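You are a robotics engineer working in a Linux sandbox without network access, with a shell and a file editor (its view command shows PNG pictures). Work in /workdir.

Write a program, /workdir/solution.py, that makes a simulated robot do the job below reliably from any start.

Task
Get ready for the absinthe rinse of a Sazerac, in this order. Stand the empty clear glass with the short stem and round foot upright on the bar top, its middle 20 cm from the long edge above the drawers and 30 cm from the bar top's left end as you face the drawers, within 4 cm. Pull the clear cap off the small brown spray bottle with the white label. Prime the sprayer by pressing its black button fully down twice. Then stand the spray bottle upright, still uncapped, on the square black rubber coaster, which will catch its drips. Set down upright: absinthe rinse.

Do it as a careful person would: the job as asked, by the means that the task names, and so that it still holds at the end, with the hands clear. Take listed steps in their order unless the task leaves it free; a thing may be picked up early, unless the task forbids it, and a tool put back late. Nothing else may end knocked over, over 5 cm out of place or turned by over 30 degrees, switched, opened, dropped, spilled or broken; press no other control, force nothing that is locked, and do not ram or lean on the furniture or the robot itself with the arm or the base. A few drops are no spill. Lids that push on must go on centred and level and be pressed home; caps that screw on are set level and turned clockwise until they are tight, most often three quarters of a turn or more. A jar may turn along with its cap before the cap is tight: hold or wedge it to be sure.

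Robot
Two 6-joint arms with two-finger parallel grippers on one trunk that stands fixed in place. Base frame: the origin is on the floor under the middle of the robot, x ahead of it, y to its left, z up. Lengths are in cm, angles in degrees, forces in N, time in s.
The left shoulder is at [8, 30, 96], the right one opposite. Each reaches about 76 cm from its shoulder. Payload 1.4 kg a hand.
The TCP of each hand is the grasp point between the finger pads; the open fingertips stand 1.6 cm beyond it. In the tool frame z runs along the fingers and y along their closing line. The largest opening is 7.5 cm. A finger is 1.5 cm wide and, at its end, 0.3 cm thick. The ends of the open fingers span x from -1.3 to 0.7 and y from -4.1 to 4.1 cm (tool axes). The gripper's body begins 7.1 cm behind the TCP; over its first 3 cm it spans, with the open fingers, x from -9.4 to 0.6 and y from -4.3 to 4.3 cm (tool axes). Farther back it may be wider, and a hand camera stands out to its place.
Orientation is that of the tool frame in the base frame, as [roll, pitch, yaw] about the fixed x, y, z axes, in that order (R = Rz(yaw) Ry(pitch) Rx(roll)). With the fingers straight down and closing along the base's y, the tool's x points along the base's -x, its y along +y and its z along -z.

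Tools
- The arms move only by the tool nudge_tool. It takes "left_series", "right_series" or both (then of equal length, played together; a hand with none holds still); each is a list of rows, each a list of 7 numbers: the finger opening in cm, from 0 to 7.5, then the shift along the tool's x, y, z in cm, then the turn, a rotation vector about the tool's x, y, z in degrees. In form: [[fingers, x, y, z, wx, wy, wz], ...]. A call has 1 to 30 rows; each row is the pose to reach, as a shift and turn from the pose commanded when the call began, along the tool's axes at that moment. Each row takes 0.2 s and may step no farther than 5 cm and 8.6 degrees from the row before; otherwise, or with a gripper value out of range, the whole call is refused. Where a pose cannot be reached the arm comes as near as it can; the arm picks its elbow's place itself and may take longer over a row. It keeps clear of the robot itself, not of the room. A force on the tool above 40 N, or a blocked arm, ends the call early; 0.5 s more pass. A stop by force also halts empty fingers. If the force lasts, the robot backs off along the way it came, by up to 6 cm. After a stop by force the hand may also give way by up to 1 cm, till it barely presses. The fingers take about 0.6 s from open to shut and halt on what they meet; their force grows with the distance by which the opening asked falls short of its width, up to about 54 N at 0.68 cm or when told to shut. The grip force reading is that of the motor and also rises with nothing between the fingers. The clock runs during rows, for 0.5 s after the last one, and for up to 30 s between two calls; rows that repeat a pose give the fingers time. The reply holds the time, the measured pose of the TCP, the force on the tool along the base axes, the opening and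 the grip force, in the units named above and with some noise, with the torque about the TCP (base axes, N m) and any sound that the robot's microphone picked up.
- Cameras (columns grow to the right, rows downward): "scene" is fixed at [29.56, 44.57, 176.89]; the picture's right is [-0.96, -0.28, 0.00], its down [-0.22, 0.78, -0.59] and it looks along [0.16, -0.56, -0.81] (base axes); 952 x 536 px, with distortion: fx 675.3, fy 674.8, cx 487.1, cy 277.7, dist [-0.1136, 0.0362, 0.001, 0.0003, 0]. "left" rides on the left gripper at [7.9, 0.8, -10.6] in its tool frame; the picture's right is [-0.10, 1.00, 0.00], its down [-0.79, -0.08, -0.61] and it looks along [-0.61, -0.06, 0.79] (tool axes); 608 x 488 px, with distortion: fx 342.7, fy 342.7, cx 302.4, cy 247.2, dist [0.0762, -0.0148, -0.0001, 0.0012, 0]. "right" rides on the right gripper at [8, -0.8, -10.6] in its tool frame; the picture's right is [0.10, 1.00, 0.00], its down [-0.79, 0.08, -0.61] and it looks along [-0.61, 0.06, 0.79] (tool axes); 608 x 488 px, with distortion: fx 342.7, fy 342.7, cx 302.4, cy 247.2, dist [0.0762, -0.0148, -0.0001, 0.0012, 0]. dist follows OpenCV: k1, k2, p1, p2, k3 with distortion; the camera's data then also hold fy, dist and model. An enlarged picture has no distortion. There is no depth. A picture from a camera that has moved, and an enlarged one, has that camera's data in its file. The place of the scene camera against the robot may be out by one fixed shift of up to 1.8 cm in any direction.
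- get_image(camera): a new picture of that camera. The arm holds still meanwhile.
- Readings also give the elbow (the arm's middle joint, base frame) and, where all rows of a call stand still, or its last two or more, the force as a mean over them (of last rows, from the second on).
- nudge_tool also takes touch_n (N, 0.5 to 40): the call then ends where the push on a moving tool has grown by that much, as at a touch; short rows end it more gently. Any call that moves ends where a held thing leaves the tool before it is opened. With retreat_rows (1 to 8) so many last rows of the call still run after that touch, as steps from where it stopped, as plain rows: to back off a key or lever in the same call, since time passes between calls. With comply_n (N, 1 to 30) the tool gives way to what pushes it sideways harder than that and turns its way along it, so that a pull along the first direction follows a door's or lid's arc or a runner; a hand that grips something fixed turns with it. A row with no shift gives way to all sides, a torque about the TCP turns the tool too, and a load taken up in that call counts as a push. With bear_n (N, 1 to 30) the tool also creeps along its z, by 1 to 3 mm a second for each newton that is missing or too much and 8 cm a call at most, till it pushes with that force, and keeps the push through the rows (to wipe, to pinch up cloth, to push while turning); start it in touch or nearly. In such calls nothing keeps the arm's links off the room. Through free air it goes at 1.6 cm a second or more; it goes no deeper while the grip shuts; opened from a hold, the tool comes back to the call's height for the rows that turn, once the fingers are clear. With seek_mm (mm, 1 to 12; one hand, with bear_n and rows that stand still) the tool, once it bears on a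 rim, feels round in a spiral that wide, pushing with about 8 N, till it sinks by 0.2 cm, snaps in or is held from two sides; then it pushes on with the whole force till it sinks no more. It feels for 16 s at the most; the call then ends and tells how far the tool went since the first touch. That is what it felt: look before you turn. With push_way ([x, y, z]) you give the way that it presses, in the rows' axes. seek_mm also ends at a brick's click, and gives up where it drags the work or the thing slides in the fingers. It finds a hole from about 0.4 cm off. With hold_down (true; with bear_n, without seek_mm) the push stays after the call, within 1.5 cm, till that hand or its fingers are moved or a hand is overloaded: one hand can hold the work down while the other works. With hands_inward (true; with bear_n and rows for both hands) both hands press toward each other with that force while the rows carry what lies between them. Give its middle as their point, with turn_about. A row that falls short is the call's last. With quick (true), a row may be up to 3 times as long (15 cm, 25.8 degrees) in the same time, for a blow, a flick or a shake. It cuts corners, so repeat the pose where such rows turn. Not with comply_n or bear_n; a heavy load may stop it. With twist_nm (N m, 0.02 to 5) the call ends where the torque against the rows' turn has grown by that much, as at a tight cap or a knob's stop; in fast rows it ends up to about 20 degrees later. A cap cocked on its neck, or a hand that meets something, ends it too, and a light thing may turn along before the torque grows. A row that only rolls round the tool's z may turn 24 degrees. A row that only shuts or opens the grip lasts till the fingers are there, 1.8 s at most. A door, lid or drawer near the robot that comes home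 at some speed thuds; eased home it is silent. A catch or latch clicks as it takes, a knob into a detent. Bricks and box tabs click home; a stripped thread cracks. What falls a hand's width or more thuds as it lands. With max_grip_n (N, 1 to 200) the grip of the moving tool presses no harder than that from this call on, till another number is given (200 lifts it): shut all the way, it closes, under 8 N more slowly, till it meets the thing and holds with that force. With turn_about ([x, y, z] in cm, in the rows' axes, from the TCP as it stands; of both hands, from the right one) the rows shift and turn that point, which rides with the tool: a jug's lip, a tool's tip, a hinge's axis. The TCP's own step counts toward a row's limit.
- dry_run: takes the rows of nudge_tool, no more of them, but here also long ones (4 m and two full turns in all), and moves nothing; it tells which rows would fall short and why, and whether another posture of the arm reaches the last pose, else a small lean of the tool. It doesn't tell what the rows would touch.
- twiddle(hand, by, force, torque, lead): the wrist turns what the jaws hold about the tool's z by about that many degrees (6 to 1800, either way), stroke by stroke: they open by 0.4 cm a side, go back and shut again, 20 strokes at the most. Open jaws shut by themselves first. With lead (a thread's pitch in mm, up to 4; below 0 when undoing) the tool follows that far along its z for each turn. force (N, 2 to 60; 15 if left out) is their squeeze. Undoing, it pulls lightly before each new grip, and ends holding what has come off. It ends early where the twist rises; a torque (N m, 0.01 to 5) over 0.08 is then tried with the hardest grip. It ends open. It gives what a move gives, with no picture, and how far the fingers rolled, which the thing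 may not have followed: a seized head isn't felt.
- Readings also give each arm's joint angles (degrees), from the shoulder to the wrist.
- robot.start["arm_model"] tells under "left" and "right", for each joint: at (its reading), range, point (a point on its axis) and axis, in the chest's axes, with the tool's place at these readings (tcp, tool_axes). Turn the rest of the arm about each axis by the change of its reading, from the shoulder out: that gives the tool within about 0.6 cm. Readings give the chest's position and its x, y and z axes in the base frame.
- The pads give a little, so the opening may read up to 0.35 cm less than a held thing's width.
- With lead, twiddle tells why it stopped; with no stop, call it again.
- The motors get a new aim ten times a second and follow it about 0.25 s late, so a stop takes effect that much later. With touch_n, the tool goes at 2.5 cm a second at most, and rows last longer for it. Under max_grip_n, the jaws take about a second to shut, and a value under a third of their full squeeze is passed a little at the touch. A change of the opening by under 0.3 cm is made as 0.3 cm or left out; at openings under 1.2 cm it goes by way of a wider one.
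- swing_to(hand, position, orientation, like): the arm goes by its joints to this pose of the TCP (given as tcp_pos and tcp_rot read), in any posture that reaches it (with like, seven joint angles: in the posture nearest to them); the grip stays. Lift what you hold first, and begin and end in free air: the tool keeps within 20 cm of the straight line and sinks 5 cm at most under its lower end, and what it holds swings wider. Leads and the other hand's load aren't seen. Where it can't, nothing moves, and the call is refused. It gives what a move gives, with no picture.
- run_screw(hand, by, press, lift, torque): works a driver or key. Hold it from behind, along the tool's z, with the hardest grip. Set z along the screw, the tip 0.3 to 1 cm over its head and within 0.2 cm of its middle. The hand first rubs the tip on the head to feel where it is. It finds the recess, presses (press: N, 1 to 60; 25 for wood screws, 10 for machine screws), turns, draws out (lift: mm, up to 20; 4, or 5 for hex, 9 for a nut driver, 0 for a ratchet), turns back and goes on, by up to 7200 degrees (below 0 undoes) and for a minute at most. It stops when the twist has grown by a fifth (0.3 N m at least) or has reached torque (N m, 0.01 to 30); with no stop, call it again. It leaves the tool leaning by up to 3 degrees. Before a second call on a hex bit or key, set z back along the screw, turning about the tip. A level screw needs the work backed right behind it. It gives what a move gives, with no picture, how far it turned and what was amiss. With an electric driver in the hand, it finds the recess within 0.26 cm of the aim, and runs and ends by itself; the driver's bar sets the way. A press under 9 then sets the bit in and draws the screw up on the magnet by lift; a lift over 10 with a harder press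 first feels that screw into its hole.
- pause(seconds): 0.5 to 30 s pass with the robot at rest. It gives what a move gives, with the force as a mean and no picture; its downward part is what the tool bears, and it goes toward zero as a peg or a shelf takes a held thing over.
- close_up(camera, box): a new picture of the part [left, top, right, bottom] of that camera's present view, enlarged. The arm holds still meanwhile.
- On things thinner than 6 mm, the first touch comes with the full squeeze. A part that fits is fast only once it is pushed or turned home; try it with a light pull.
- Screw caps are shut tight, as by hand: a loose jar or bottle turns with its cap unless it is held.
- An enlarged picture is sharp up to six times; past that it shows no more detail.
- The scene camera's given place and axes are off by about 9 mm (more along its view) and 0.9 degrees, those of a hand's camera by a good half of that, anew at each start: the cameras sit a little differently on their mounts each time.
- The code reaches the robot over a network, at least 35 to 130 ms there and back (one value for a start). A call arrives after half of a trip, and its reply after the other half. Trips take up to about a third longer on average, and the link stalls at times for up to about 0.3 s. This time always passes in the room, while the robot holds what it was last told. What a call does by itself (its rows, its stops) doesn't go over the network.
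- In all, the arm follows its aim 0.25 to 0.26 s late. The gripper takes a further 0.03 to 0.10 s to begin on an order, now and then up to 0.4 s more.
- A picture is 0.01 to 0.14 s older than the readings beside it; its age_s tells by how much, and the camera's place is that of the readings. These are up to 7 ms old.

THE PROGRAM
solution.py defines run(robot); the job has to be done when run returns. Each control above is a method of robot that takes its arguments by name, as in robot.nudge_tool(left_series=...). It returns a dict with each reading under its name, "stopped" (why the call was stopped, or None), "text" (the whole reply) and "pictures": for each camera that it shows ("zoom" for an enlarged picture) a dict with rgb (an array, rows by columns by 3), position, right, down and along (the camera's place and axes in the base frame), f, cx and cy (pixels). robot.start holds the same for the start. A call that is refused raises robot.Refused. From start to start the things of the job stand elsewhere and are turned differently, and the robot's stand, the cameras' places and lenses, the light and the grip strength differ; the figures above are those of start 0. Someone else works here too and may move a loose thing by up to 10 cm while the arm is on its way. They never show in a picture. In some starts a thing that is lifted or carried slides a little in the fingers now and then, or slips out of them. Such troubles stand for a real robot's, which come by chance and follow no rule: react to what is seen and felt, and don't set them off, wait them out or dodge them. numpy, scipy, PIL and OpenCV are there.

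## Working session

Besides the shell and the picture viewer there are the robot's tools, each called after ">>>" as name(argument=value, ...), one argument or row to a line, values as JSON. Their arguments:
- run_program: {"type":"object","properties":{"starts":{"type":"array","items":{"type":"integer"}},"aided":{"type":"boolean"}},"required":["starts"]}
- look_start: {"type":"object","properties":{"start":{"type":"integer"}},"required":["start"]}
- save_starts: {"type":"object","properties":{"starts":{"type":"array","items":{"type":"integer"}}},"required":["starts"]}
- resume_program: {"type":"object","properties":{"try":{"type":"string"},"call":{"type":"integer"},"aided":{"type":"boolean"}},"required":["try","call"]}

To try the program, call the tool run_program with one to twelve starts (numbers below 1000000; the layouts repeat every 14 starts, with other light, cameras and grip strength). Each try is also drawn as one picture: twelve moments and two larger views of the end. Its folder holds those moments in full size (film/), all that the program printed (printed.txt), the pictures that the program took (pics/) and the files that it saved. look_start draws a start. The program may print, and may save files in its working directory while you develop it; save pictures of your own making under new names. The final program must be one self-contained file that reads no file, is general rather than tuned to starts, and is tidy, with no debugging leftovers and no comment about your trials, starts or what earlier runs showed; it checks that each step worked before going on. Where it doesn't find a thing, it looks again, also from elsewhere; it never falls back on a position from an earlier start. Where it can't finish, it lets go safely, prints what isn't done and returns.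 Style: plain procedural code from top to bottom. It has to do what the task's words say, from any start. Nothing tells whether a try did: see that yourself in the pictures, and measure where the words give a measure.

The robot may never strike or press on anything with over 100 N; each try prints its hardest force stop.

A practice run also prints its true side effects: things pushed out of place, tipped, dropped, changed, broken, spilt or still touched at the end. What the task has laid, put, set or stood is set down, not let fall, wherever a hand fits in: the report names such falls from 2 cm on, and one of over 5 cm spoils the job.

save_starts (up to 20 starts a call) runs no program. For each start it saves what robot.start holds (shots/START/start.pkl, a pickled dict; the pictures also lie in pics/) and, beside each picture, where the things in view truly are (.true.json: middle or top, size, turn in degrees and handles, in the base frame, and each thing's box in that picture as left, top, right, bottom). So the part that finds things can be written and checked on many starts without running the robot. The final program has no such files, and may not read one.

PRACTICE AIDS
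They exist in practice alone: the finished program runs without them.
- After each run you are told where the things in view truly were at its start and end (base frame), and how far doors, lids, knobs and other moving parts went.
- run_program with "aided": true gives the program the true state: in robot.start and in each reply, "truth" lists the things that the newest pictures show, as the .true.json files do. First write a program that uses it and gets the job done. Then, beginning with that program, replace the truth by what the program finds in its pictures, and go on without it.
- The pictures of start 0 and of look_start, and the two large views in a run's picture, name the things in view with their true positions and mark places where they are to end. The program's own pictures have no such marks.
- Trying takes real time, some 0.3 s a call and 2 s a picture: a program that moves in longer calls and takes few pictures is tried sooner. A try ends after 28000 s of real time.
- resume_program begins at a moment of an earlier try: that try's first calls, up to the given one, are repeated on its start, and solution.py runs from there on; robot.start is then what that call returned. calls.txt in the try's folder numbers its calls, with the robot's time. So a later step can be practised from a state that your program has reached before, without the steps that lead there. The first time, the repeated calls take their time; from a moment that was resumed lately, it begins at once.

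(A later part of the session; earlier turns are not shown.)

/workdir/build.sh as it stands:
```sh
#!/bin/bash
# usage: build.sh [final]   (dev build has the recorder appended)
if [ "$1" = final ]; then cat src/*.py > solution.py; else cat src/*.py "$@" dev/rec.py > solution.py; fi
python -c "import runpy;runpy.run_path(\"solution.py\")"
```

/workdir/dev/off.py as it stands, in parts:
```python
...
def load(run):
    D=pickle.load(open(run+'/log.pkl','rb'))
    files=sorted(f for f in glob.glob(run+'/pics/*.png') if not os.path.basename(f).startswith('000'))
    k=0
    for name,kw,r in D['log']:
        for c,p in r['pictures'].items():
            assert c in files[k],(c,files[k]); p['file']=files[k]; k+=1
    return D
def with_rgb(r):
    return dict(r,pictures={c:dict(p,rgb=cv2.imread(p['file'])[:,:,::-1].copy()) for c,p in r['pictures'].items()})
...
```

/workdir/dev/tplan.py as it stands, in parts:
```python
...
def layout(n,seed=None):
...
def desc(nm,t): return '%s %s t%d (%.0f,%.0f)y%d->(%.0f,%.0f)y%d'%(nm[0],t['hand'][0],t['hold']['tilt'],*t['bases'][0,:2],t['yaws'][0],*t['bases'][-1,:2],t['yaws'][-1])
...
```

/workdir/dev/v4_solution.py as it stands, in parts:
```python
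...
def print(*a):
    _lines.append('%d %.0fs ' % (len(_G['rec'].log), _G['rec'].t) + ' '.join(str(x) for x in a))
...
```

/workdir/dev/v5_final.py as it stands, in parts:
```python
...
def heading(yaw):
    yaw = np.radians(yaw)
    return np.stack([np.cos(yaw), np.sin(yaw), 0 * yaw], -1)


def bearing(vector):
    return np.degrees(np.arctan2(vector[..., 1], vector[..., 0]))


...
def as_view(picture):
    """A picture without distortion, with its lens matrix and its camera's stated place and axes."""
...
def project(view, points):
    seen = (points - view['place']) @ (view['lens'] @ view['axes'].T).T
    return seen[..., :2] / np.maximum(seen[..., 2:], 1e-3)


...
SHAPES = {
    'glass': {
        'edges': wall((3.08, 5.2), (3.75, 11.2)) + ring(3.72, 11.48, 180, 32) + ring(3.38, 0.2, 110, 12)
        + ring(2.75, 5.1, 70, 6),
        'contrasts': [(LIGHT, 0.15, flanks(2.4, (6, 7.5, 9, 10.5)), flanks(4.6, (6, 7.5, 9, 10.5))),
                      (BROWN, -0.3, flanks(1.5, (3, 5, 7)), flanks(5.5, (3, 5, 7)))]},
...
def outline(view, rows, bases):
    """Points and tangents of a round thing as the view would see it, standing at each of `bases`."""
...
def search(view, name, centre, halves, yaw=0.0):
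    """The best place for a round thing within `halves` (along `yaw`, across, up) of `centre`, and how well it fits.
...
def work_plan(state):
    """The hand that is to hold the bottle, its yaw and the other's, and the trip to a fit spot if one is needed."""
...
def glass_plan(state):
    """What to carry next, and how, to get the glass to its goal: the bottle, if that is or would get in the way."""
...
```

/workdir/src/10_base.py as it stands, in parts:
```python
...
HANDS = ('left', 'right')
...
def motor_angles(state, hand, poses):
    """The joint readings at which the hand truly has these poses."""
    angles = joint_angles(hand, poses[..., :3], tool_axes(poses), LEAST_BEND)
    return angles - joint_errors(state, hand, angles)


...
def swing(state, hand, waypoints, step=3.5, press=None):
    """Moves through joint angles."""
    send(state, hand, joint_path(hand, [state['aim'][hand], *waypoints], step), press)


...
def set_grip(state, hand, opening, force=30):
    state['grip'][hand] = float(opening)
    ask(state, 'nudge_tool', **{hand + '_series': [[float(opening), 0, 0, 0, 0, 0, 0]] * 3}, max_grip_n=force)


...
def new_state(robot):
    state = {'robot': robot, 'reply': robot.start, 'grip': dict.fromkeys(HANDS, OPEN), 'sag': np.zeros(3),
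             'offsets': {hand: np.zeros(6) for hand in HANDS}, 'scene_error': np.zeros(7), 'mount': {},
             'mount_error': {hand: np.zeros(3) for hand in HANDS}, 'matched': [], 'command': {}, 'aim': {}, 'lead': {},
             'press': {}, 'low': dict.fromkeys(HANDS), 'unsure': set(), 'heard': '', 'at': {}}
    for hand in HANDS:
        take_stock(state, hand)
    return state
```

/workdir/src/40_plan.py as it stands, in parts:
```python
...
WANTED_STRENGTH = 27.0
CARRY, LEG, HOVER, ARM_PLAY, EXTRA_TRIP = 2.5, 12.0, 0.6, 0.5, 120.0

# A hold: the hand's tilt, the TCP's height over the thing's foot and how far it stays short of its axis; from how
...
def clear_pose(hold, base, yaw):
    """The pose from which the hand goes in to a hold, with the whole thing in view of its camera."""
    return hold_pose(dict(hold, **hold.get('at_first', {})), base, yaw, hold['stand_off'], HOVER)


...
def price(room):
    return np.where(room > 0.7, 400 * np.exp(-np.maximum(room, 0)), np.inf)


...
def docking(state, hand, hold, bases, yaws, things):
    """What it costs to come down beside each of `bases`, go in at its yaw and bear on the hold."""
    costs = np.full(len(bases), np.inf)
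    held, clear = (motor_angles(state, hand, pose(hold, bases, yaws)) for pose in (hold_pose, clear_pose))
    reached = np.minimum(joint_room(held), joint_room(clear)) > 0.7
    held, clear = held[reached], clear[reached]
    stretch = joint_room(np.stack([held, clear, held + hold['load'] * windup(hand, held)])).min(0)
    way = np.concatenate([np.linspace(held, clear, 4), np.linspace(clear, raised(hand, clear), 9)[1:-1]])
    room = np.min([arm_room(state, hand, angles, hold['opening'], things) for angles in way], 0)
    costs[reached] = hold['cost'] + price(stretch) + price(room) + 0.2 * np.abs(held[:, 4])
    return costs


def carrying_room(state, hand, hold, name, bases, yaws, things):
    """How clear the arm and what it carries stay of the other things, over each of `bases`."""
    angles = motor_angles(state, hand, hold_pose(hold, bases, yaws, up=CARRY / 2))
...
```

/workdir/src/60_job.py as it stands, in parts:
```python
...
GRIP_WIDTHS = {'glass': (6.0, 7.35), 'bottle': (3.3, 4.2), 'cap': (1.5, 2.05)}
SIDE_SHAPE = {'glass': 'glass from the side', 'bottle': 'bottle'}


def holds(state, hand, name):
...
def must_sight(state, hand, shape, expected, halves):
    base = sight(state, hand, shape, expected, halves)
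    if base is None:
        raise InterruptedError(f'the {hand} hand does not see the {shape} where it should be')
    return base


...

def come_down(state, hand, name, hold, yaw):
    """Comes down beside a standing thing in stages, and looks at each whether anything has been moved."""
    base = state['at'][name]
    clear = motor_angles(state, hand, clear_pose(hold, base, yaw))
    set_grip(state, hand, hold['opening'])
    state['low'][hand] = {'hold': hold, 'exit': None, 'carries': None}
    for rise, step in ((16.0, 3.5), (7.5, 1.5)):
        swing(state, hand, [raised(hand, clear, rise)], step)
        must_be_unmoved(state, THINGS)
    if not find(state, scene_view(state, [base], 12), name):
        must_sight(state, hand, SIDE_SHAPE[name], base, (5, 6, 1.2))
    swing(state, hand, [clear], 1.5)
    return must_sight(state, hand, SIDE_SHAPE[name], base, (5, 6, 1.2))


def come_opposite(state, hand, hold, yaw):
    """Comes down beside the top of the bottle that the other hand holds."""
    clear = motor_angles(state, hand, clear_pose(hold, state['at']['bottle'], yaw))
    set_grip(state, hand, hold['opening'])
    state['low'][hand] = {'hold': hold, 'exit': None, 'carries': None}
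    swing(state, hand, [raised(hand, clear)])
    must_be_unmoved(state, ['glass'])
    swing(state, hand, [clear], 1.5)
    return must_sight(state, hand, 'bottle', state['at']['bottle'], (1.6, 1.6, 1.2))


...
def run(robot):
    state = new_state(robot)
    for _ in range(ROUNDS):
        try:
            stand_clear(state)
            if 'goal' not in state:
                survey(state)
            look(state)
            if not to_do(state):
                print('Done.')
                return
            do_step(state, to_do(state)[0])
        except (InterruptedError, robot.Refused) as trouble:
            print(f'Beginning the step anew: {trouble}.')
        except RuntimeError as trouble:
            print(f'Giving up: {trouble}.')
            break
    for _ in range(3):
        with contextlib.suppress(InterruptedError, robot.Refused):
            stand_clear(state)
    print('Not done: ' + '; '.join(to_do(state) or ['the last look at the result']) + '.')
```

```bash
cd /workdir; ls runs/022_start93/pics/*.png | xargs -n1 basename | tr '\n' ' ' | cut -c1-1500; echo; sed -n '95,135p' runs/022_start93/calls.txt | cut -c1-150
```

```text
000_left.png 000_right.png 000_scene.png 006_zoom.png 007_zoom.png 008_zoom.png 009_zoom.png 012_left.png 015_left.png 017_left.png 019_left.png 025_right.png 027_right.png 030_right.png 032_right.png 035_zoom.png 036_zoom.png 037_zoom.png 038_zoom.png 042_zoom.png 045_zoom.png 046_zoom.png 048_left.png 052_left.png 056_left.png 061_zoom.png 062_left.png 065_zoom.png 066_left.png 068_zoom.png 069_left.png 073_left.png 083_zoom.png 087_zoom.png 090_zoom.png 091_zoom.png 093_left.png 100_left.png 103_left.png 108_zoom.png 109_left.png 112_zoom.png 113_left.png 116_zoom.png 117_left.png 119_left.png 129_zoom.png 133_zoom.png 135_zoom.png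 136_zoom.png 137_right.png 141_zoom.png 144_zoom.png 147_zoom.png 148_zoom.png 149_right.png 152_zoom.png 156_zoom.png 158_zoom.png 159_zoom.png 160_right.png 164_zoom.png 168_zoom.png 170_zoom.png 171_zoom.png 172_right.png 175_zoom.png 179_zoom.png 181_zoom.png 182_zoom.png 183_right.png 187_zoom.png 191_zoom.png 193_zoom.png 194_zoom.png 195_right.png 198_zoom.png 202_zoom.png 204_zoom.png 205_zoom.png 206_right.png 210_zoom.png 213_zoom.png 215_zoom.png 216_zoom.png 217_right.png 221_zoom.png 224_zoom.png 226_zoom.png 227_zoom.png 228_right.png 232_zoom.png 235_zoom.png 237_zoom.png 238_zoom.png 239_right.png 243_zoom.png 246_zoom.png 248_zoom.png 249_zoom.png 250_right.png 254_zoom.png 257_zoom.png 259_zoom.png 260_zoom.png 261_right.png 265_zoom.png 268_zoom.png 270_zoom.png 271_zoom.png 272_right.png 275_zoom.png 279_zoom.png 281_zoom.png

95 132.7 s nudge_tool
96 132.7 s close_up
97 133.1 s get_image
98 135.9 s nudge_tool
99 135.9 s get_image
100 138.1 s nudge_tool
101 139.9 s nudge_tool
102 140.8 s nudge_tool
103 142.2 s nudge_tool
104 145.0 s nudge_tool
105 147.5 s nudge_tool
106 150.3 s nudge_tool
107 150.3 s close_up
108 153.8 s nudge_tool
109 158.9 s nudge_tool
110 159.0 s close_up
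111 161.9 s nudge_tool
112 162.0 s close_up
113 162.7 s close_up
114 163.0 s get_image
115 165.2 s nudge_tool
116 170.3 s nudge_tool
117 170.4 s close_up
118 173.4 s nudge_tool
119 178.6 s nudge_tool
120 178.6 s close_up
121 181.6 s nudge_tool
122 181.7 s close_up
123 182.3 s close_up
124 182.7 s get_image
125 184.9 s nudge_tool
126 190.0 s nudge_tool
127 190.1 s close_up
128 193.1 s nudge_tool
129 198.5 s nudge_tool
130 198.5 s close_up
131 201.5 s nudge_tool
132 201.5 s close_up
133 202.2 s close_up
134 202.5 s get_image
135 204.7 s nudge_tool
```

View /workdir/runs/022_start93/film.png

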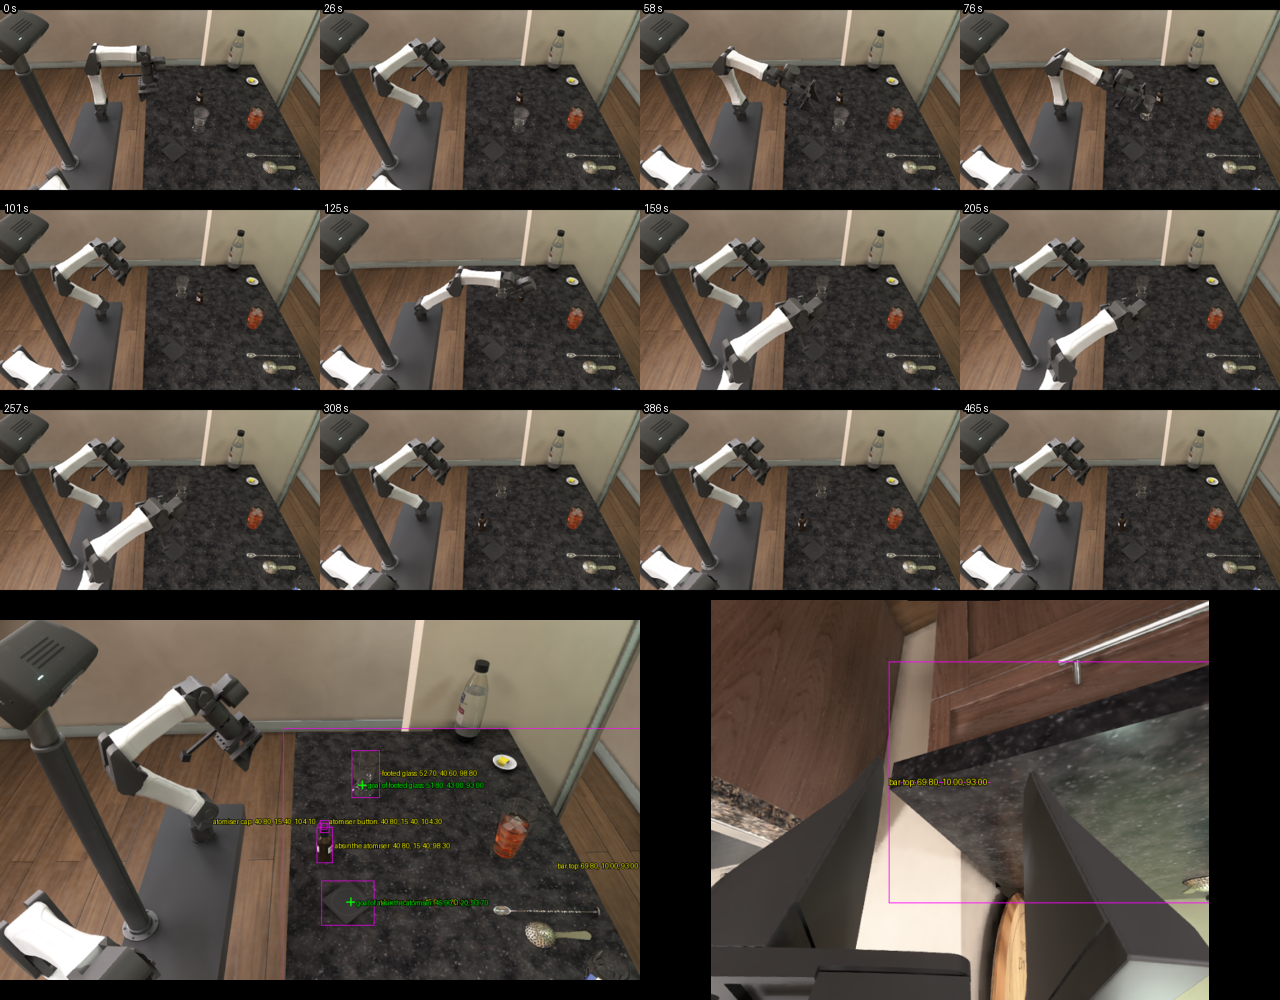

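```bash
cd /workdir && python - <<'E'
from PIL import Image
a=Image.open('runs/022_start93/pics/136_zoom.png').convert('RGB'); b=Image.open('runs/022_start93/pics/137_right.png').convert('RGB')
a=a.resize((a.width*488//a.height,488))
c=Image.new('RGB',(a.width+b.width,488)); c.paste(a,(0,0)); c.paste(b,(a.width,0)); c.save('pics/a.png')
E
cat runs/022_start93/pics/137_right.json
```

```text
{"position": [45.25, -3.64, 104.35], "right": [-0.9025, -0.4132, -0.1216], "down": [-0.0119, -0.2583, 0.966], "along": [-0.4304, 0.8733, 0.2282], "f": 342.7, "cx": 302.4, "cy": 247.2, "fy": 342.7, "dist": [0.0762, -0.0148, -0.0001, 0.0012, 0], "model": "radial", "age_s": 0.04}
```

View /workdir/pics/a.png

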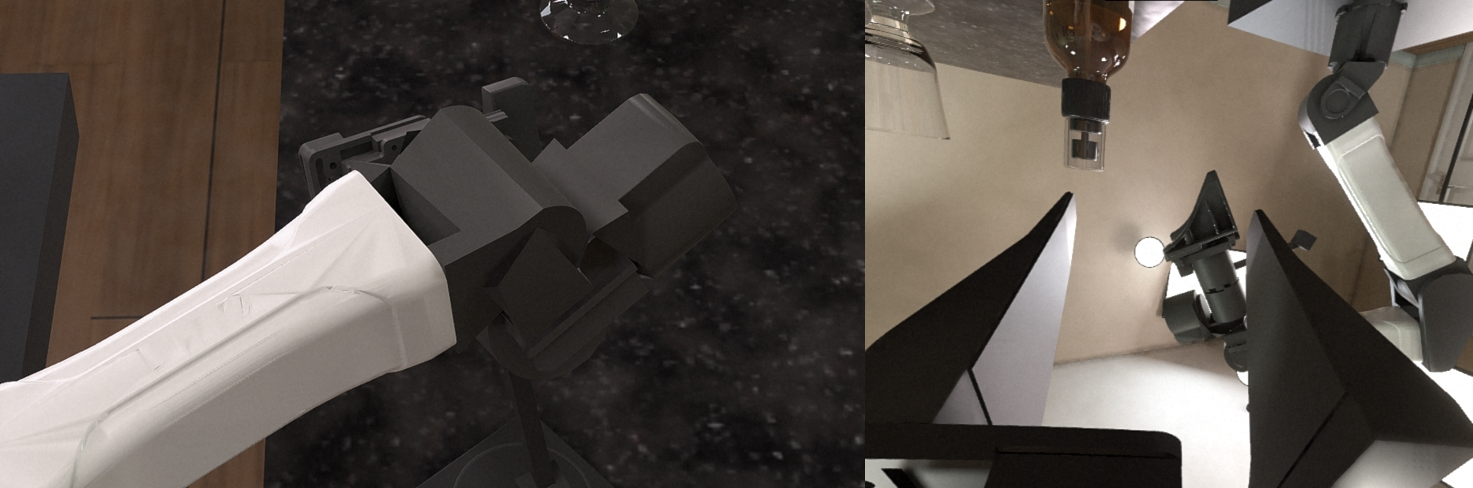

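```bash
cd /workdir && cat dev/off.py | head -40; cat > /tmp/t93.py <<'E'
exec(open('/workdir/dev/off.py').read())
import json,glob
from PIL import Image
def share(view,shape,base):
    px=project(view,outline(view,SHAPES[shape]['edges'],base[None])[0])[0]
    return ((px>0)&(px<view['rgb'].shape[1::-1])).all(1).mean()
for n in (137,149,160):
    p=json.load(open(f'/workdir/runs/022_start93/pics/{n}_right.json')); p['rgb']=np.array(Image.open(f'/workdir/runs/022_start93/pics/{n}_right.png').convert('RGB'))
    v=as_view(p)
    for shape in ('bottle','sprayer'):
        b,s=search(v,shape,np.array([40.8,15.4,93]),(5,6,2),100)
        print(n,shape,b.round(1),round(s,2),'share',round(share(v,shape,b),2))
# earlier sights taken at the raised stage
for f in sorted(glob.glob('/workdir/runs/01[4-9]_*/log.pkl')):
    L=pickle.load(open(f,'rb'))
    for call,name,c,hv,r,v in L['searches']:
        if 'hand' in v and tuple(hv)==(5,6,1.2) and v['tcp'][2]>103.5:
            v=dict(v,rgb=np.zeros((488,608,3)))
            print(f.split('/')[-2],call,name,'z %.1f'%v['tcp'][2],'s %.2f'%r[1],'share %.2f'%share(v,name,r[0]),'d',(r[0]-c).round(1))
E
python /tmp/t93.py 2>&1 | tail -50
```

```text
"""offline helpers: exec the src parts, replay logs"""
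import glob,pickle,json,time,sys,os,re
import numpy as np, cv2
np.set_printoptions(suppress=True,linewidth=220,precision=2)
for _f in sorted(glob.glob('/workdir/src/*.py')): exec(compile(open(_f).read(),_f,'exec'))
def load(run):
    D=pickle.load(open(run+'/log.pkl','rb'))
    files=sorted(f for f in glob.glob(run+'/pics/*.png') if not os.path.basename(f).startswith('000'))
    k=0
    for name,kw,r in D['log']:
        for c,p in r['pictures'].items():
            assert c in files[k],(c,files[k]); p['file']=files[k]; k+=1
    return D
def with_rgb(r):
    return dict(r,pictures={c:dict(p,rgb=cv2.imread(p['file'])[:,:,::-1].copy()) for c,p in r['pictures'].items()})
class Replay:
    class Refused(Exception): pass
    def __init__(s,run):
        D=load(run); s.start=D['start']; s.log=D['log']; s.i=0
    def __getattr__(s,name):
        def call(**kw):
            n,_,r=s.log[s.i]; assert n==name,(s.i,n,name); s.i+=1
            return with_rgb(r)
        return call
def truth(run):
    n=int(re.search(r'start(\d+)',run).group(1))%14
    T={}
    for c in ['scene','left','right']:
        for t in json.load(open(f'/workdir/shots/{n}/pics/000_{c}.true.json'))['things']: T.setdefault(t['name'],t)
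    b=T['bar top']['top']
    return dict(glass=np.array(T['footed glass']['centre'][:2]),bottle=np.array(T['absinthe atomiser']['centre'][:2]),coaster=np.array(T['rubber coaster']['centre'][:2]),corner=np.array([b[0]-38,b[1]+63]))
def survey_replay(run):
    rb=Replay(run); S=new_state(rb); S['scene']=scene_mosaic(S); V=[]
    while rb.i<len(rb.log):
        n,kw,r=rb.log[rb.i]
        if n=='get_image': V.append(hand_view(S,kw['camera']))
        else: S['reply']=r; rb.i+=1
    return S,V
def dots(im,uv,col,s=1.0,r=1.0):
    for p in np.reshape(uv,(-1,2)):
149 bottle [41.6 15.  92.6] 0.39 share 0.59
149 sprayer [41.6 14.8 92.7] 0.65 share 1.0
160 bottle [41.5 15.1 92.5] 0.42 share 0.61
160 sprayer [41.6 14.8 92.7] 0.66 share 1.0
014_start56 36 glass from the side z 106.5 s 0.56 share 0.90 d [ 0.  -0.1  0.4]
014_start56 73 glass from the side z 106.3 s 0.54 share 0.91 d [0.1 0.2 0.4]
014_start56 100 glass from the side z 106.9 s 0.51 share 0.80 d [-0.4  0.1  0.3]
014_start56 130 bottle z 107.1 s 0.49 share 0.61 d [-0.2  0.7 -0.2]
014_start56 215 bottle z 104.9 s 0.96 share 1.00 d [ 0.3 -0.1  0.3]
014_start57 36 glass from the side z 106.1 s 0.51 share 0.93 d [-0.3  0.1 -0.1]
014_start57 78 bottle z 107.0 s 0.56 share 0.86 d [ 0.7  1.9 -0.2]
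014_start57 109 bottle z 106.8 s 0.55 share 0.68 d [-0.3  0.9 -0.2]
014_start57 200 bottle z 106.2 s 0.68 share 0.94 d [ 0.2  0.6 -0.3]
014_start58 36 glass from the side z 107.7 s 0.48 share 0.76 d [-0.2 -0.1  0.2]
014_start58 80 bottle z 106.9 s 0.50 share 0.73 d [-0.1 -0.  -0.2]
014_start58 120 bottle z 106.5 s 0.58 share 0.65 d [-0.1 -0.4 -0.2]
014_start58 211 bottle z 105.9 s 0.79 share 0.94 d [ 0.3  0.7 -0.1]
014_start58 238 bottle z 105.9 s 0.71 share 0.94 d [ 0.5  0.8 -0.1]
014_start59 36 bottle z 104.5 s 0.98 share 1.00 d [ 0.4  0.4 -0.1]
014_start59 72 glass from the side z 104.6 s 0.57 share 1.00 d [-0.6  0.1  0. ]
014_start59 83 glass from the side z 105.9 s 0.48 share 0.94 d [-0.3  0.1  0. ]
014_start59 127 bottle z 106.7 s 0.49 share 0.68 d [ 0.2 -0.6 -0.2]
014_start59 216 bottle z 104.8 s 1.03 share 1.00 d [0.3 0.7 0.2]
014_start60 36 glass from the side z 105.4 s 0.54 share 1.00 d [-0.  -0.2  0.6]
014_start60 78 bottle z 107.1 s 0.80 share 0.86 d [0.7 0.4 0. ]
014_start60 111 bottle z 106.9 s 0.63 share 0.64 d [-0.2  0.5 -0.2]
014_start60 201 bottle z 105.7 s 0.91 share 1.00 d [ 0.4 -0.2  0.6]
014_start61 36 bottle z 105.9 s 0.98 share 0.94 d [ 0.4 -0.  -0. ]
014_start61 78 glass from the side z 106.8 s 0.55 share 0.90 d [0.2 0.1 0.2]
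014_start61 118 bottle z 107.1 s 0.54 share 0.65 d [-0.3 -1.1 -0.1]
014_start61 217 bottle z 105.9 s 0.92 share 0.94 d [ 0.1 -0.7  0.6]
014_start62 36 bottle z 107.1 s 0.65 share 0.86 d [ 2.7 -1.2 -0.6]
014_start62 77 glass from the side z 113.9 s 0.07 share 0.30 d [ 5.4 -1.7  1.7]
014_start62 79 glass from the side z 103.7 s 0.65 share 0.80 d [-0.6  0.1  0.1]
014_start63 36 glass from the side z 106.3 s 0.51 share 0.93 d [-0.3 -0.  -0.1]
014_start63 77 bottle z 107.0 s 0.60 share 0.74 d [ 0.2  1.8 -0.5]
014_start63 166 bottle z 106.4 s 0.67 share 0.91 d [ 0.2 -0.  -0. ]
015_start67 123 bottle z 106.7 s 0.61 share 0.83 d [-0.7  1.   0.2]
015_start67 168 bottle z 106.8 s 0.58 share 0.77 d [-0.6  0.6  0. ]
015_start67 265 bottle z 105.5 s 0.76 share 1.00 d [-0.1  0.5  0.2]
015_start67 290 bottle z 105.7 s 0.74 share 1.00 d [0.  0.7 0.3]
015_start71 142 bottle z 106.8 s 0.48 share 0.62 d [-0.1  1.  -0.2]
015_start73 111 bottle z 106.7 s 0.47 share 0.62 d [ 0.1 -0.5 -0.2]
016_start77 442 bottle z 103.5 s 0.95 share 0.92 d [-0.2  0.8  0. ]
016_start78 75 bottle z 107.1 s 0.52 share 0.80 d [ 0.5 -0.1 -0.3]
016_start78 210 bottle z 106.3 s 0.67 share 0.94 d [ 0.6 -0.7 -0. ]
016_start82 110 bottle z 107.3 s 0.64 share 0.65 d [-0.   0.2  0.3]
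016_start82 209 bottle z 106.5 s 1.00 share 0.94 d [0.5 0.8 0.8]
016_start83 118 bottle z 107.0 s 0.65 share 0.68 d [-0.5  0.6 -0.2]
019_start87 129 bottle z 106.8 s 0.67 share 0.68 d [0.3 0.4 0.2]
```

```bash
cd /workdir && cat > /tmp/t93.py <<'E'
exec(open('/workdir/dev/off.py').read())
from multiprocessing import Pool
def one(f):
    run=os.path.dirname(f); D=load(run); out=[]
    for call,name,c,hv,r,v in D['searches']:
        if 'hand' in v and tuple(hv)==(5,6,1.2) and v['tcp'][2]>103.5 and r[1]>0.3:
            p=with_rgb(D['log'][call-1][2])['pictures'][v['hand']]
            v=dict(v,rgb=as_view(p)['rgb']); yaw=bearing(v['tool'][:,1])-90
            shape='sprayer' if name=='bottle' else name
            b,s=search(v,shape,c,hv,yaw)
            fp=[search(v,shape,c+k*heading(yaw+90)+j*heading(yaw),(2.5,2.5,1.2),yaw)[1] for k,j in((-7.5,0),(7.5,0),(-8,5),(8,5))]
            out.append('%s %s %.2f -> %.2f d %.1f false %.2f'%(run[-3:],name[:6],r[1],s,np.linalg.norm(b-r[0]),max(fp)))
    return out
fs=sorted(glob.glob('/workdir/runs/01[4-9]_start*/log.pkl'))
fs=[f for f in fs if '017' not in f and '018' not in f]
with Pool(4) as P:
    for o in P.map(one,fs):
        for l in o: print(l)
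E
python /tmp/t93.py 2>&1 | sort -k2,2 -k5,5n | awk '{printf "%s%s", $0, (NR%2?"   |   ":"\n")}'
```

```text
t78 bottle 0.52 -> 0.57 d 0.4 false 0.32   |   t63 bottle 0.67 -> 0.61 d 1.7 false 0.29
t60 bottle 0.80 -> 0.63 d 0.6 false 0.52   |   t56 bottle 0.96 -> 0.65 d 0.9 false 0.60
t59 bottle 0.98 -> 0.67 d 0.4 false 0.34   |   t61 bottle 0.54 -> 0.67 d 0.7 false 0.20
t63 bottle 0.60 -> 0.67 d 1.8 false 0.12   |   t62 bottle 0.65 -> 0.68 d 2.2 false 0.30
t60 bottle 0.63 -> 0.69 d 0.2 false 0.16   |   t71 bottle 0.48 -> 0.69 d 0.3 false 0.13
t77 bottle 0.95 -> 0.69 d 1.0 false 0.24   |   t87 bottle 0.67 -> 0.69 d 0.1 false 0.16
t57 bottle 0.56 -> 0.72 d 1.7 false 0.19   |   t61 bottle 0.98 -> 0.72 d 0.3 false 0.43
t57 bottle 0.55 -> 0.73 d 0.5 false 0.14   |   t60 bottle 0.91 -> 0.73 d 0.2 false 0.29
t59 bottle 0.49 -> 0.74 d 0.3 false 0.39   |   t61 bottle 0.92 -> 0.74 d 0.1 false 0.43
t83 bottle 0.65 -> 0.74 d 0.5 false 0.16   |   t58 bottle 0.71 -> 0.75 d 0.9 false 0.18
t78 bottle 0.67 -> 0.76 d 0.6 false 0.46   |   t56 bottle 0.49 -> 0.77 d 0.3 false 0.19
t58 bottle 0.50 -> 0.77 d 0.2 false 0.19   |   t59 bottle 1.03 -> 0.77 d 0.7 false 0.13
t67 bottle 0.61 -> 0.77 d 0.8 false 0.02   |   t73 bottle 0.47 -> 0.77 d 0.2 false 0.42
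t57 bottle 0.68 -> 0.78 d 0.3 false 0.17   |   t58 bottle 0.58 -> 0.78 d 0.1 false 0.37
t67 bottle 0.58 -> 0.78 d 0.4 false 0.01   |   t58 bottle 0.79 -> 0.79 d 0.6 false 0.16
t82 bottle 0.64 -> 0.79 d 0.1 false 0.02   |   t82 bottle 1.00 -> 0.81 d 0.3 false 0.33
t67 bottle 0.74 -> 0.83 d 0.8 false 0.15   |   t67 bottle 0.76 -> 0.84 d 0.6 false 0.15
t58 glass  0.48 -> 0.48 d 0.0 false 0.31   |   t59 glass  0.48 -> 0.48 d 0.0 false 0.37
t57 glass  0.51 -> 0.51 d 0.0 false 0.30   |   t63 glass  0.51 -> 0.51 d 0.0 false 0.30
t56 glass  0.51 -> 0.52 d 0.0 false 0.36   |   t56 glass  0.54 -> 0.54 d 0.0 false 0.29
t60 glass  0.54 -> 0.54 d 0.1 false 0.36   |   t61 glass  0.55 -> 0.55 d 0.0 false 0.29
t56 glass  0.56 -> 0.56 d 0.0 false 0.30   |   t59 glass  0.57 -> 0.57 d 0.0 false 0.37
t62 glass  0.65 -> 0.65 d 0.0 false 0.30   |   
```

```bash
cd /workdir && sed -i "s/np.linalg.norm(b-r\[0\]),max(fp)/np.linalg.norm(b-c),np.linalg.norm(r[0]-c)/; s/^            fp=.*/            pass/; s/false %.2f/old %.1f/" /tmp/t93.py && python /tmp/t93.py 2>&1 | grep bottle | sort -k7,7n | tail -6;  python /tmp/t93.py 2>&1 | grep bottle | sort -k9,9n | tail -4
```

```text
t67 bottle 0.61 -> 0.77 d 0.7 old 1.2
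t71 bottle 0.48 -> 0.69 d 0.8 old 1.0
t62 bottle 0.65 -> 0.68 d 0.9 old 3.0
t61 bottle 0.92 -> 0.74 d 1.0 old 0.9
t82 bottle 1.00 -> 0.81 d 1.2 old 1.3
t63 bottle 0.67 -> 0.61 d 1.5 old 0.2
t82 bottle 1.00 -> 0.81 d 1.2 old 1.3
t63 bottle 0.60 -> 0.67 d 0.2 old 1.9
t57 bottle 0.56 -> 0.72 d 0.3 old 2.0
t62 bottle 0.65 -> 0.68 d 0.9 old 3.0
```

```bash
cd /workdir && python - <<'E'
def sub(p,a,b):
    s=open(p).read(); assert s.count(a)==1,(p,a,s.count(a)); open(p,'w').write(s.replace(a,b))
j='src/60_job.py'
sub(j,"""SIDE_SHAPE = {'glass': 'glass from the side', 'bottle': 'bottle'}
""","""SIDE_SHAPE = {'glass': 'glass from the side', 'bottle': 'bottle'}
TOP_SHAPE = {'glass': 'glass from the side', 'bottle': 'sprayer'}
""")
sub(j,"""        must_sight(state, hand, SIDE_SHAPE[name], base, (5, 6, 1.2))
    swing(state, hand, [clear], 1.5)""","""        must_sight(state, hand, TOP_SHAPE[name], base, (5, 6, 1.2))
    swing(state, hand, [clear], 1.5)""")
sub(j,'''def come_down(state, hand, name, hold, yaw):
    """Comes down beside a standing thing in stages, and looks at each whether anything has been moved."""
    base = state['at'][name]
    clear = motor_angles(state, hand, clear_pose(hold, base, yaw))
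    set_grip(state, hand, hold['opening'])
    state['low'][hand] = {'hold': hold, 'exit': None, 'carries': None}
''','''def set_out(state, hand, hold, base, yaw):
    """Readies a hand for a hold and notes that it is under way; returns the joint angles to come down to."""
    set_grip(state, hand, hold['opening'])
    state['low'][hand] = {'hold': hold, 'approach': (hand, base, yaw), 'exit': None, 'carries': None}
    return motor_angles(state, hand, clear_pose(hold, base, yaw))


def come_down(state, hand, name, hold, yaw):
    """Comes down beside a standing thing in stages, and looks at each whether anything has been moved."""
    base = state['at'][name]
    clear = set_out(state, hand, hold, base, yaw)
''')
sub(j,'''    clear = motor_angles(state, hand, clear_pose(hold, state['at']['bottle'], yaw))
    set_grip(state, hand, hold['opening'])
    state['low'][hand] = {'hold': hold, 'exit': None, 'carries': None}
''','''    clear = set_out(state, hand, hold, state['at']['bottle'], yaw)
''')
sub(j,"""            print(f'Beginning the step anew: {trouble}.')
""","""            print(f'Beginning the step anew: {trouble}.')
            state['failed'] += [low['approach'] for low in state['low'].values() if low]
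""")
p='src/40_plan.py'
sub(p,"""CARRY, LEG, HOVER, ARM_PLAY, EXTRA_TRIP = 2.5, 12.0, 0.6, 0.5, 120.0
""","""CARRY, LEG, HOVER, ARM_PLAY = 2.5, 12.0, 0.6, 0.5
EXTRA_TRIP, FAILED_BEFORE = 120.0, 50.0
""")
sub(p,"""    costs[reached] = hold['cost'] + price(stretch) + price(room) + 0.2 * np.abs(held[:, 4])
    return costs
""","""    costs[reached] = hold['cost'] + price(stretch) + price(room) + 0.2 * np.abs(held[:, 4])
    for failed_hand, base, yaw in state['failed']:
        alike = (np.linalg.norm(bases - base, axis=1) < 3) & (heading(yaws) @ heading(yaw) > 0.96)
        costs += FAILED_BEFORE * (alike & (failed_hand == hand))
    return costs
""")
sub(p,'''"""What it costs to come down beside each of `bases`, go in at its yaw and bear on the hold."""''','''"""What it costs to come down beside each of `bases`, go in at its yaw and bear on the hold.

    An approach that has failed costs more each time, so that the next try comes from another side."""''')
sub('src/10_base.py',"""'press': {}, 'low': dict.fromkeys(HANDS), 'unsure': set(), 'heard': '', 'at': {}}""","""'press': {}, 'low': dict.fromkeys(HANDS), 'unsure': set(), 'failed': [], 'heard': '', 'at': {}}""")
E
./build.sh; cat dev/tplan.py
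```

```text
exec(open('/workdir/dev/off.py').read())
def layout(n,seed=None):
    T=truth(f'start{n}'); rng=np.random.default_rng(seed); a=0 if seed is None else rng.uniform(-3.5,3.5); R=turn(a*UP)
    S={'offsets':{h:np.zeros(6) if seed is None else np.array([a,*rng.normal(0,[.8,1.2,2.5,2,1])]) for h in HANDS},'sag':np.zeros(3),'at':{k:R@np.array([*T[k],93.]) for k in ('glass','bottle','coaster')},'corner':R@np.array([*T['corner']-[0,1.5],93.]),'bar_yaw':a}
    if seed is not None:
        d=np.array([*rng.normal(0,.6,2),0]); S['corner']+=d
        for k in S['at']: S['at'][k]+=d
    S['goal']=S['corner']+20*heading(a)-30*heading(a+90)
    if seed is not None and seed%2:
        for _ in range(100):
            k=rng.choice(['glass','bottle','coaster']); p=S['at'][k]+rng.uniform(4,10)*heading(rng.uniform(0,360))
            if floor_room(p,k,without(S['at'],k))>2 and 6<(p-S['corner'])@heading(a)<44 and min(np.linalg.norm((p-ARM_BASE[h])[:2]) for h in HANDS)<73: S['at'][k]=p; break
    return S
def desc(nm,t): return '%s %s t%d (%.0f,%.0f)y%d->(%.0f,%.0f)y%d'%(nm[0],t['hand'][0],t['hold']['tilt'],*t['bases'][0,:2],t['yaws'][0],*t['bases'][-1,:2],t['yaws'][-1])
def between(S,h,hq,g,path):
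    c,r=body(S,h,hq,3.8); m=99
    for q in path:
        d,s=body(S,g,q,3.0); D=np.linalg.norm(c[:,None]-d[None],axis=2)-r[:,None]-s[None]; D[:10,:10]=99; m=min(m,D.min())
    return m
def simulate(S,log):
    global true_pose
    for _ in range(5):
        if np.linalg.norm(S['at']['glass']-S['goal'])<1: break
        nm,t=glass_plan(S)
        log.append(desc(nm,t)); S['at'][nm]=t['bases'][-1]
    else: log.append('LOOP'); return False
    for _ in range(3):
        w=work_plan(S)
        if w[3] is None: break
        log.append(desc('bottle',w[3])); S['at']['bottle']=w[3]['bases'][-1]
    else: log.append('LOOP2'); return False
    h,yaw,oy,_=w; g=OTHER[h]; B=S['at']['bottle']
    true_pose=lambda S,hh: hold_pose(BODY_HOLD,B,yaw)
    c=cap_place(S,g,oy)
    hq=motor_angles(S,h,hold_pose(BODY_HOLD,B,yaw)); M=lambda p: motor_angles(S,g,p)
    cl=M(clear_pose(CAP_HOLD,B,oy)); ab=M(hold_pose(CAP_DOWN_HOLD,*c,up=1.5)); cb=M(clear_pose(BUTTON_HOLD,B,oy))
    W=[PARKED[g],raised(g,cl),cl,M(hold_pose(CAP_HOLD,B,oy)),M(hold_pose(CAP_HOLD,B,oy,3,3.5)),raised(g,ab,12),ab,M(clear_pose(CAP_DOWN_HOLD,*c)),raised(g,ab),PARKED[g],raised(g,cb),cb,M(hold_pose(BUTTON_HOLD,B,oy))]
    log.append('hold %s y%d d%d gap %.1f'%(h[0],yaw,abs(oy-yaw-180),between(S,h,hq,g,joint_path(g,W,2))))
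    log.append('N %.0f %.0f %.0f'%(strength(h,hq),strength(g,M(hold_pose(CAP_HOLD,B,oy))),strength(g,M(hold_pose(BUTTON_HOLD,B,oy)))))
    S['at']['cap']=c[0]; log.append('cap (%.0f,%.0f) y%d'%(*c[0][:2],c[1]))
    for _ in range(3):
        if np.linalg.norm(S['at']['bottle']-S['at']['coaster'])<1: return True
        nm='bottle'; t=(trips_to(S,'bottle',S['at']['coaster'],without(S['at'],'bottle'))[1] or [None])[0]
        if t is None: log.append('NO FINAL'); return False
        log.append(desc(nm,t)); S['at'][nm]=t['bases'][-1]
    return False
if __name__=='__main__':
    for a in sys.argv[1:]:
        n,*seed=map(int,a.split(':')); t0=time.time(); log=[]; S=layout(n,*seed); at0={k:v[:2].round() for k,v in S['at'].items()}
        try: ok=simulate(S,log)
        except RuntimeError as e: ok=False; log.append(str(e))
        print(a,ok,'%.0fs'%(time.time()-t0),' | '.join(log),'' if ok else at0,flush=True)
```

```bash
cd /workdir && sed -i "s/'sag':np.zeros(3),'at'/'failed':[],'sag':np.zeros(3),'at'/" dev/tplan.py && cat > /tmp/div.py <<'E'
__name__='x'
exec(open('/workdir/dev/tplan.py').read())
n=int(sys.argv[1]); S=layout(n); out=[]
for k in range(5):
    nm,t=glass_plan(S); out.append(desc(nm,t).split('->')[0]); S['failed'].append((t['hand'],t['bases'][0],t['yaws'][0]))
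print(n,'glass:',' | '.join(out))
S=layout(n); S['at']['glass']=S['goal']; out=[]
for k in range(8):
    h,yaw,oy,route=work_plan(S)
    if route: out.append(desc('bottle',route).split('->')[1]); S['at']['bottle']=route['bases'][-1]; continue
    out.append('hold %s y%d/%d'%(h[0],yaw,oy)); S['failed'].append((h,S['at']['bottle'],yaw))
print(n,'work:',' | '.join(out))
E
for n in 9 3 6; do python /tmp/div.py $n & done; wait
```

```text
6 glass: b r t67 (58,4)y33 | b r t67 (58,4)y13 | b r t67 (58,4)y53 | b l t67 (58,4)y-26 | b r t67 (58,4)y-6
6 work: (52,6)y37 | hold r y97/277 | hold r y97/277 | hold r y97/277 | hold r y97/277 | hold r y97/277 | hold r y97/277 | hold r y77/277
3 glass: b r t67 (53,-11)y22 | b r t67 (53,-11)y2 | b r t67 (53,-11)y42 | b r t67 (53,-11)y-17 | b r t67 (53,-11)y62
3 work: (42,-4)y75 | hold l y-93/86 | hold l y-93/86 | hold l y-93/86 | (44,-0)y-38 | hold l y-88/91 | hold l y-88/91 | hold l y-88/91
9 glass: g l t65 (59,15)y-16 | g l t65 (59,15)y-36 | g l t65 (59,15)y3 | g l t65 (59,15)y23 | g l t65 (59,15)y-56
9 work: (43,15)y27 | hold r y110/290 | hold r y110/290 | hold r y110/290 | (37,11)y52 | hold r y102/282 | hold r y102/282 | hold r y102/282
```

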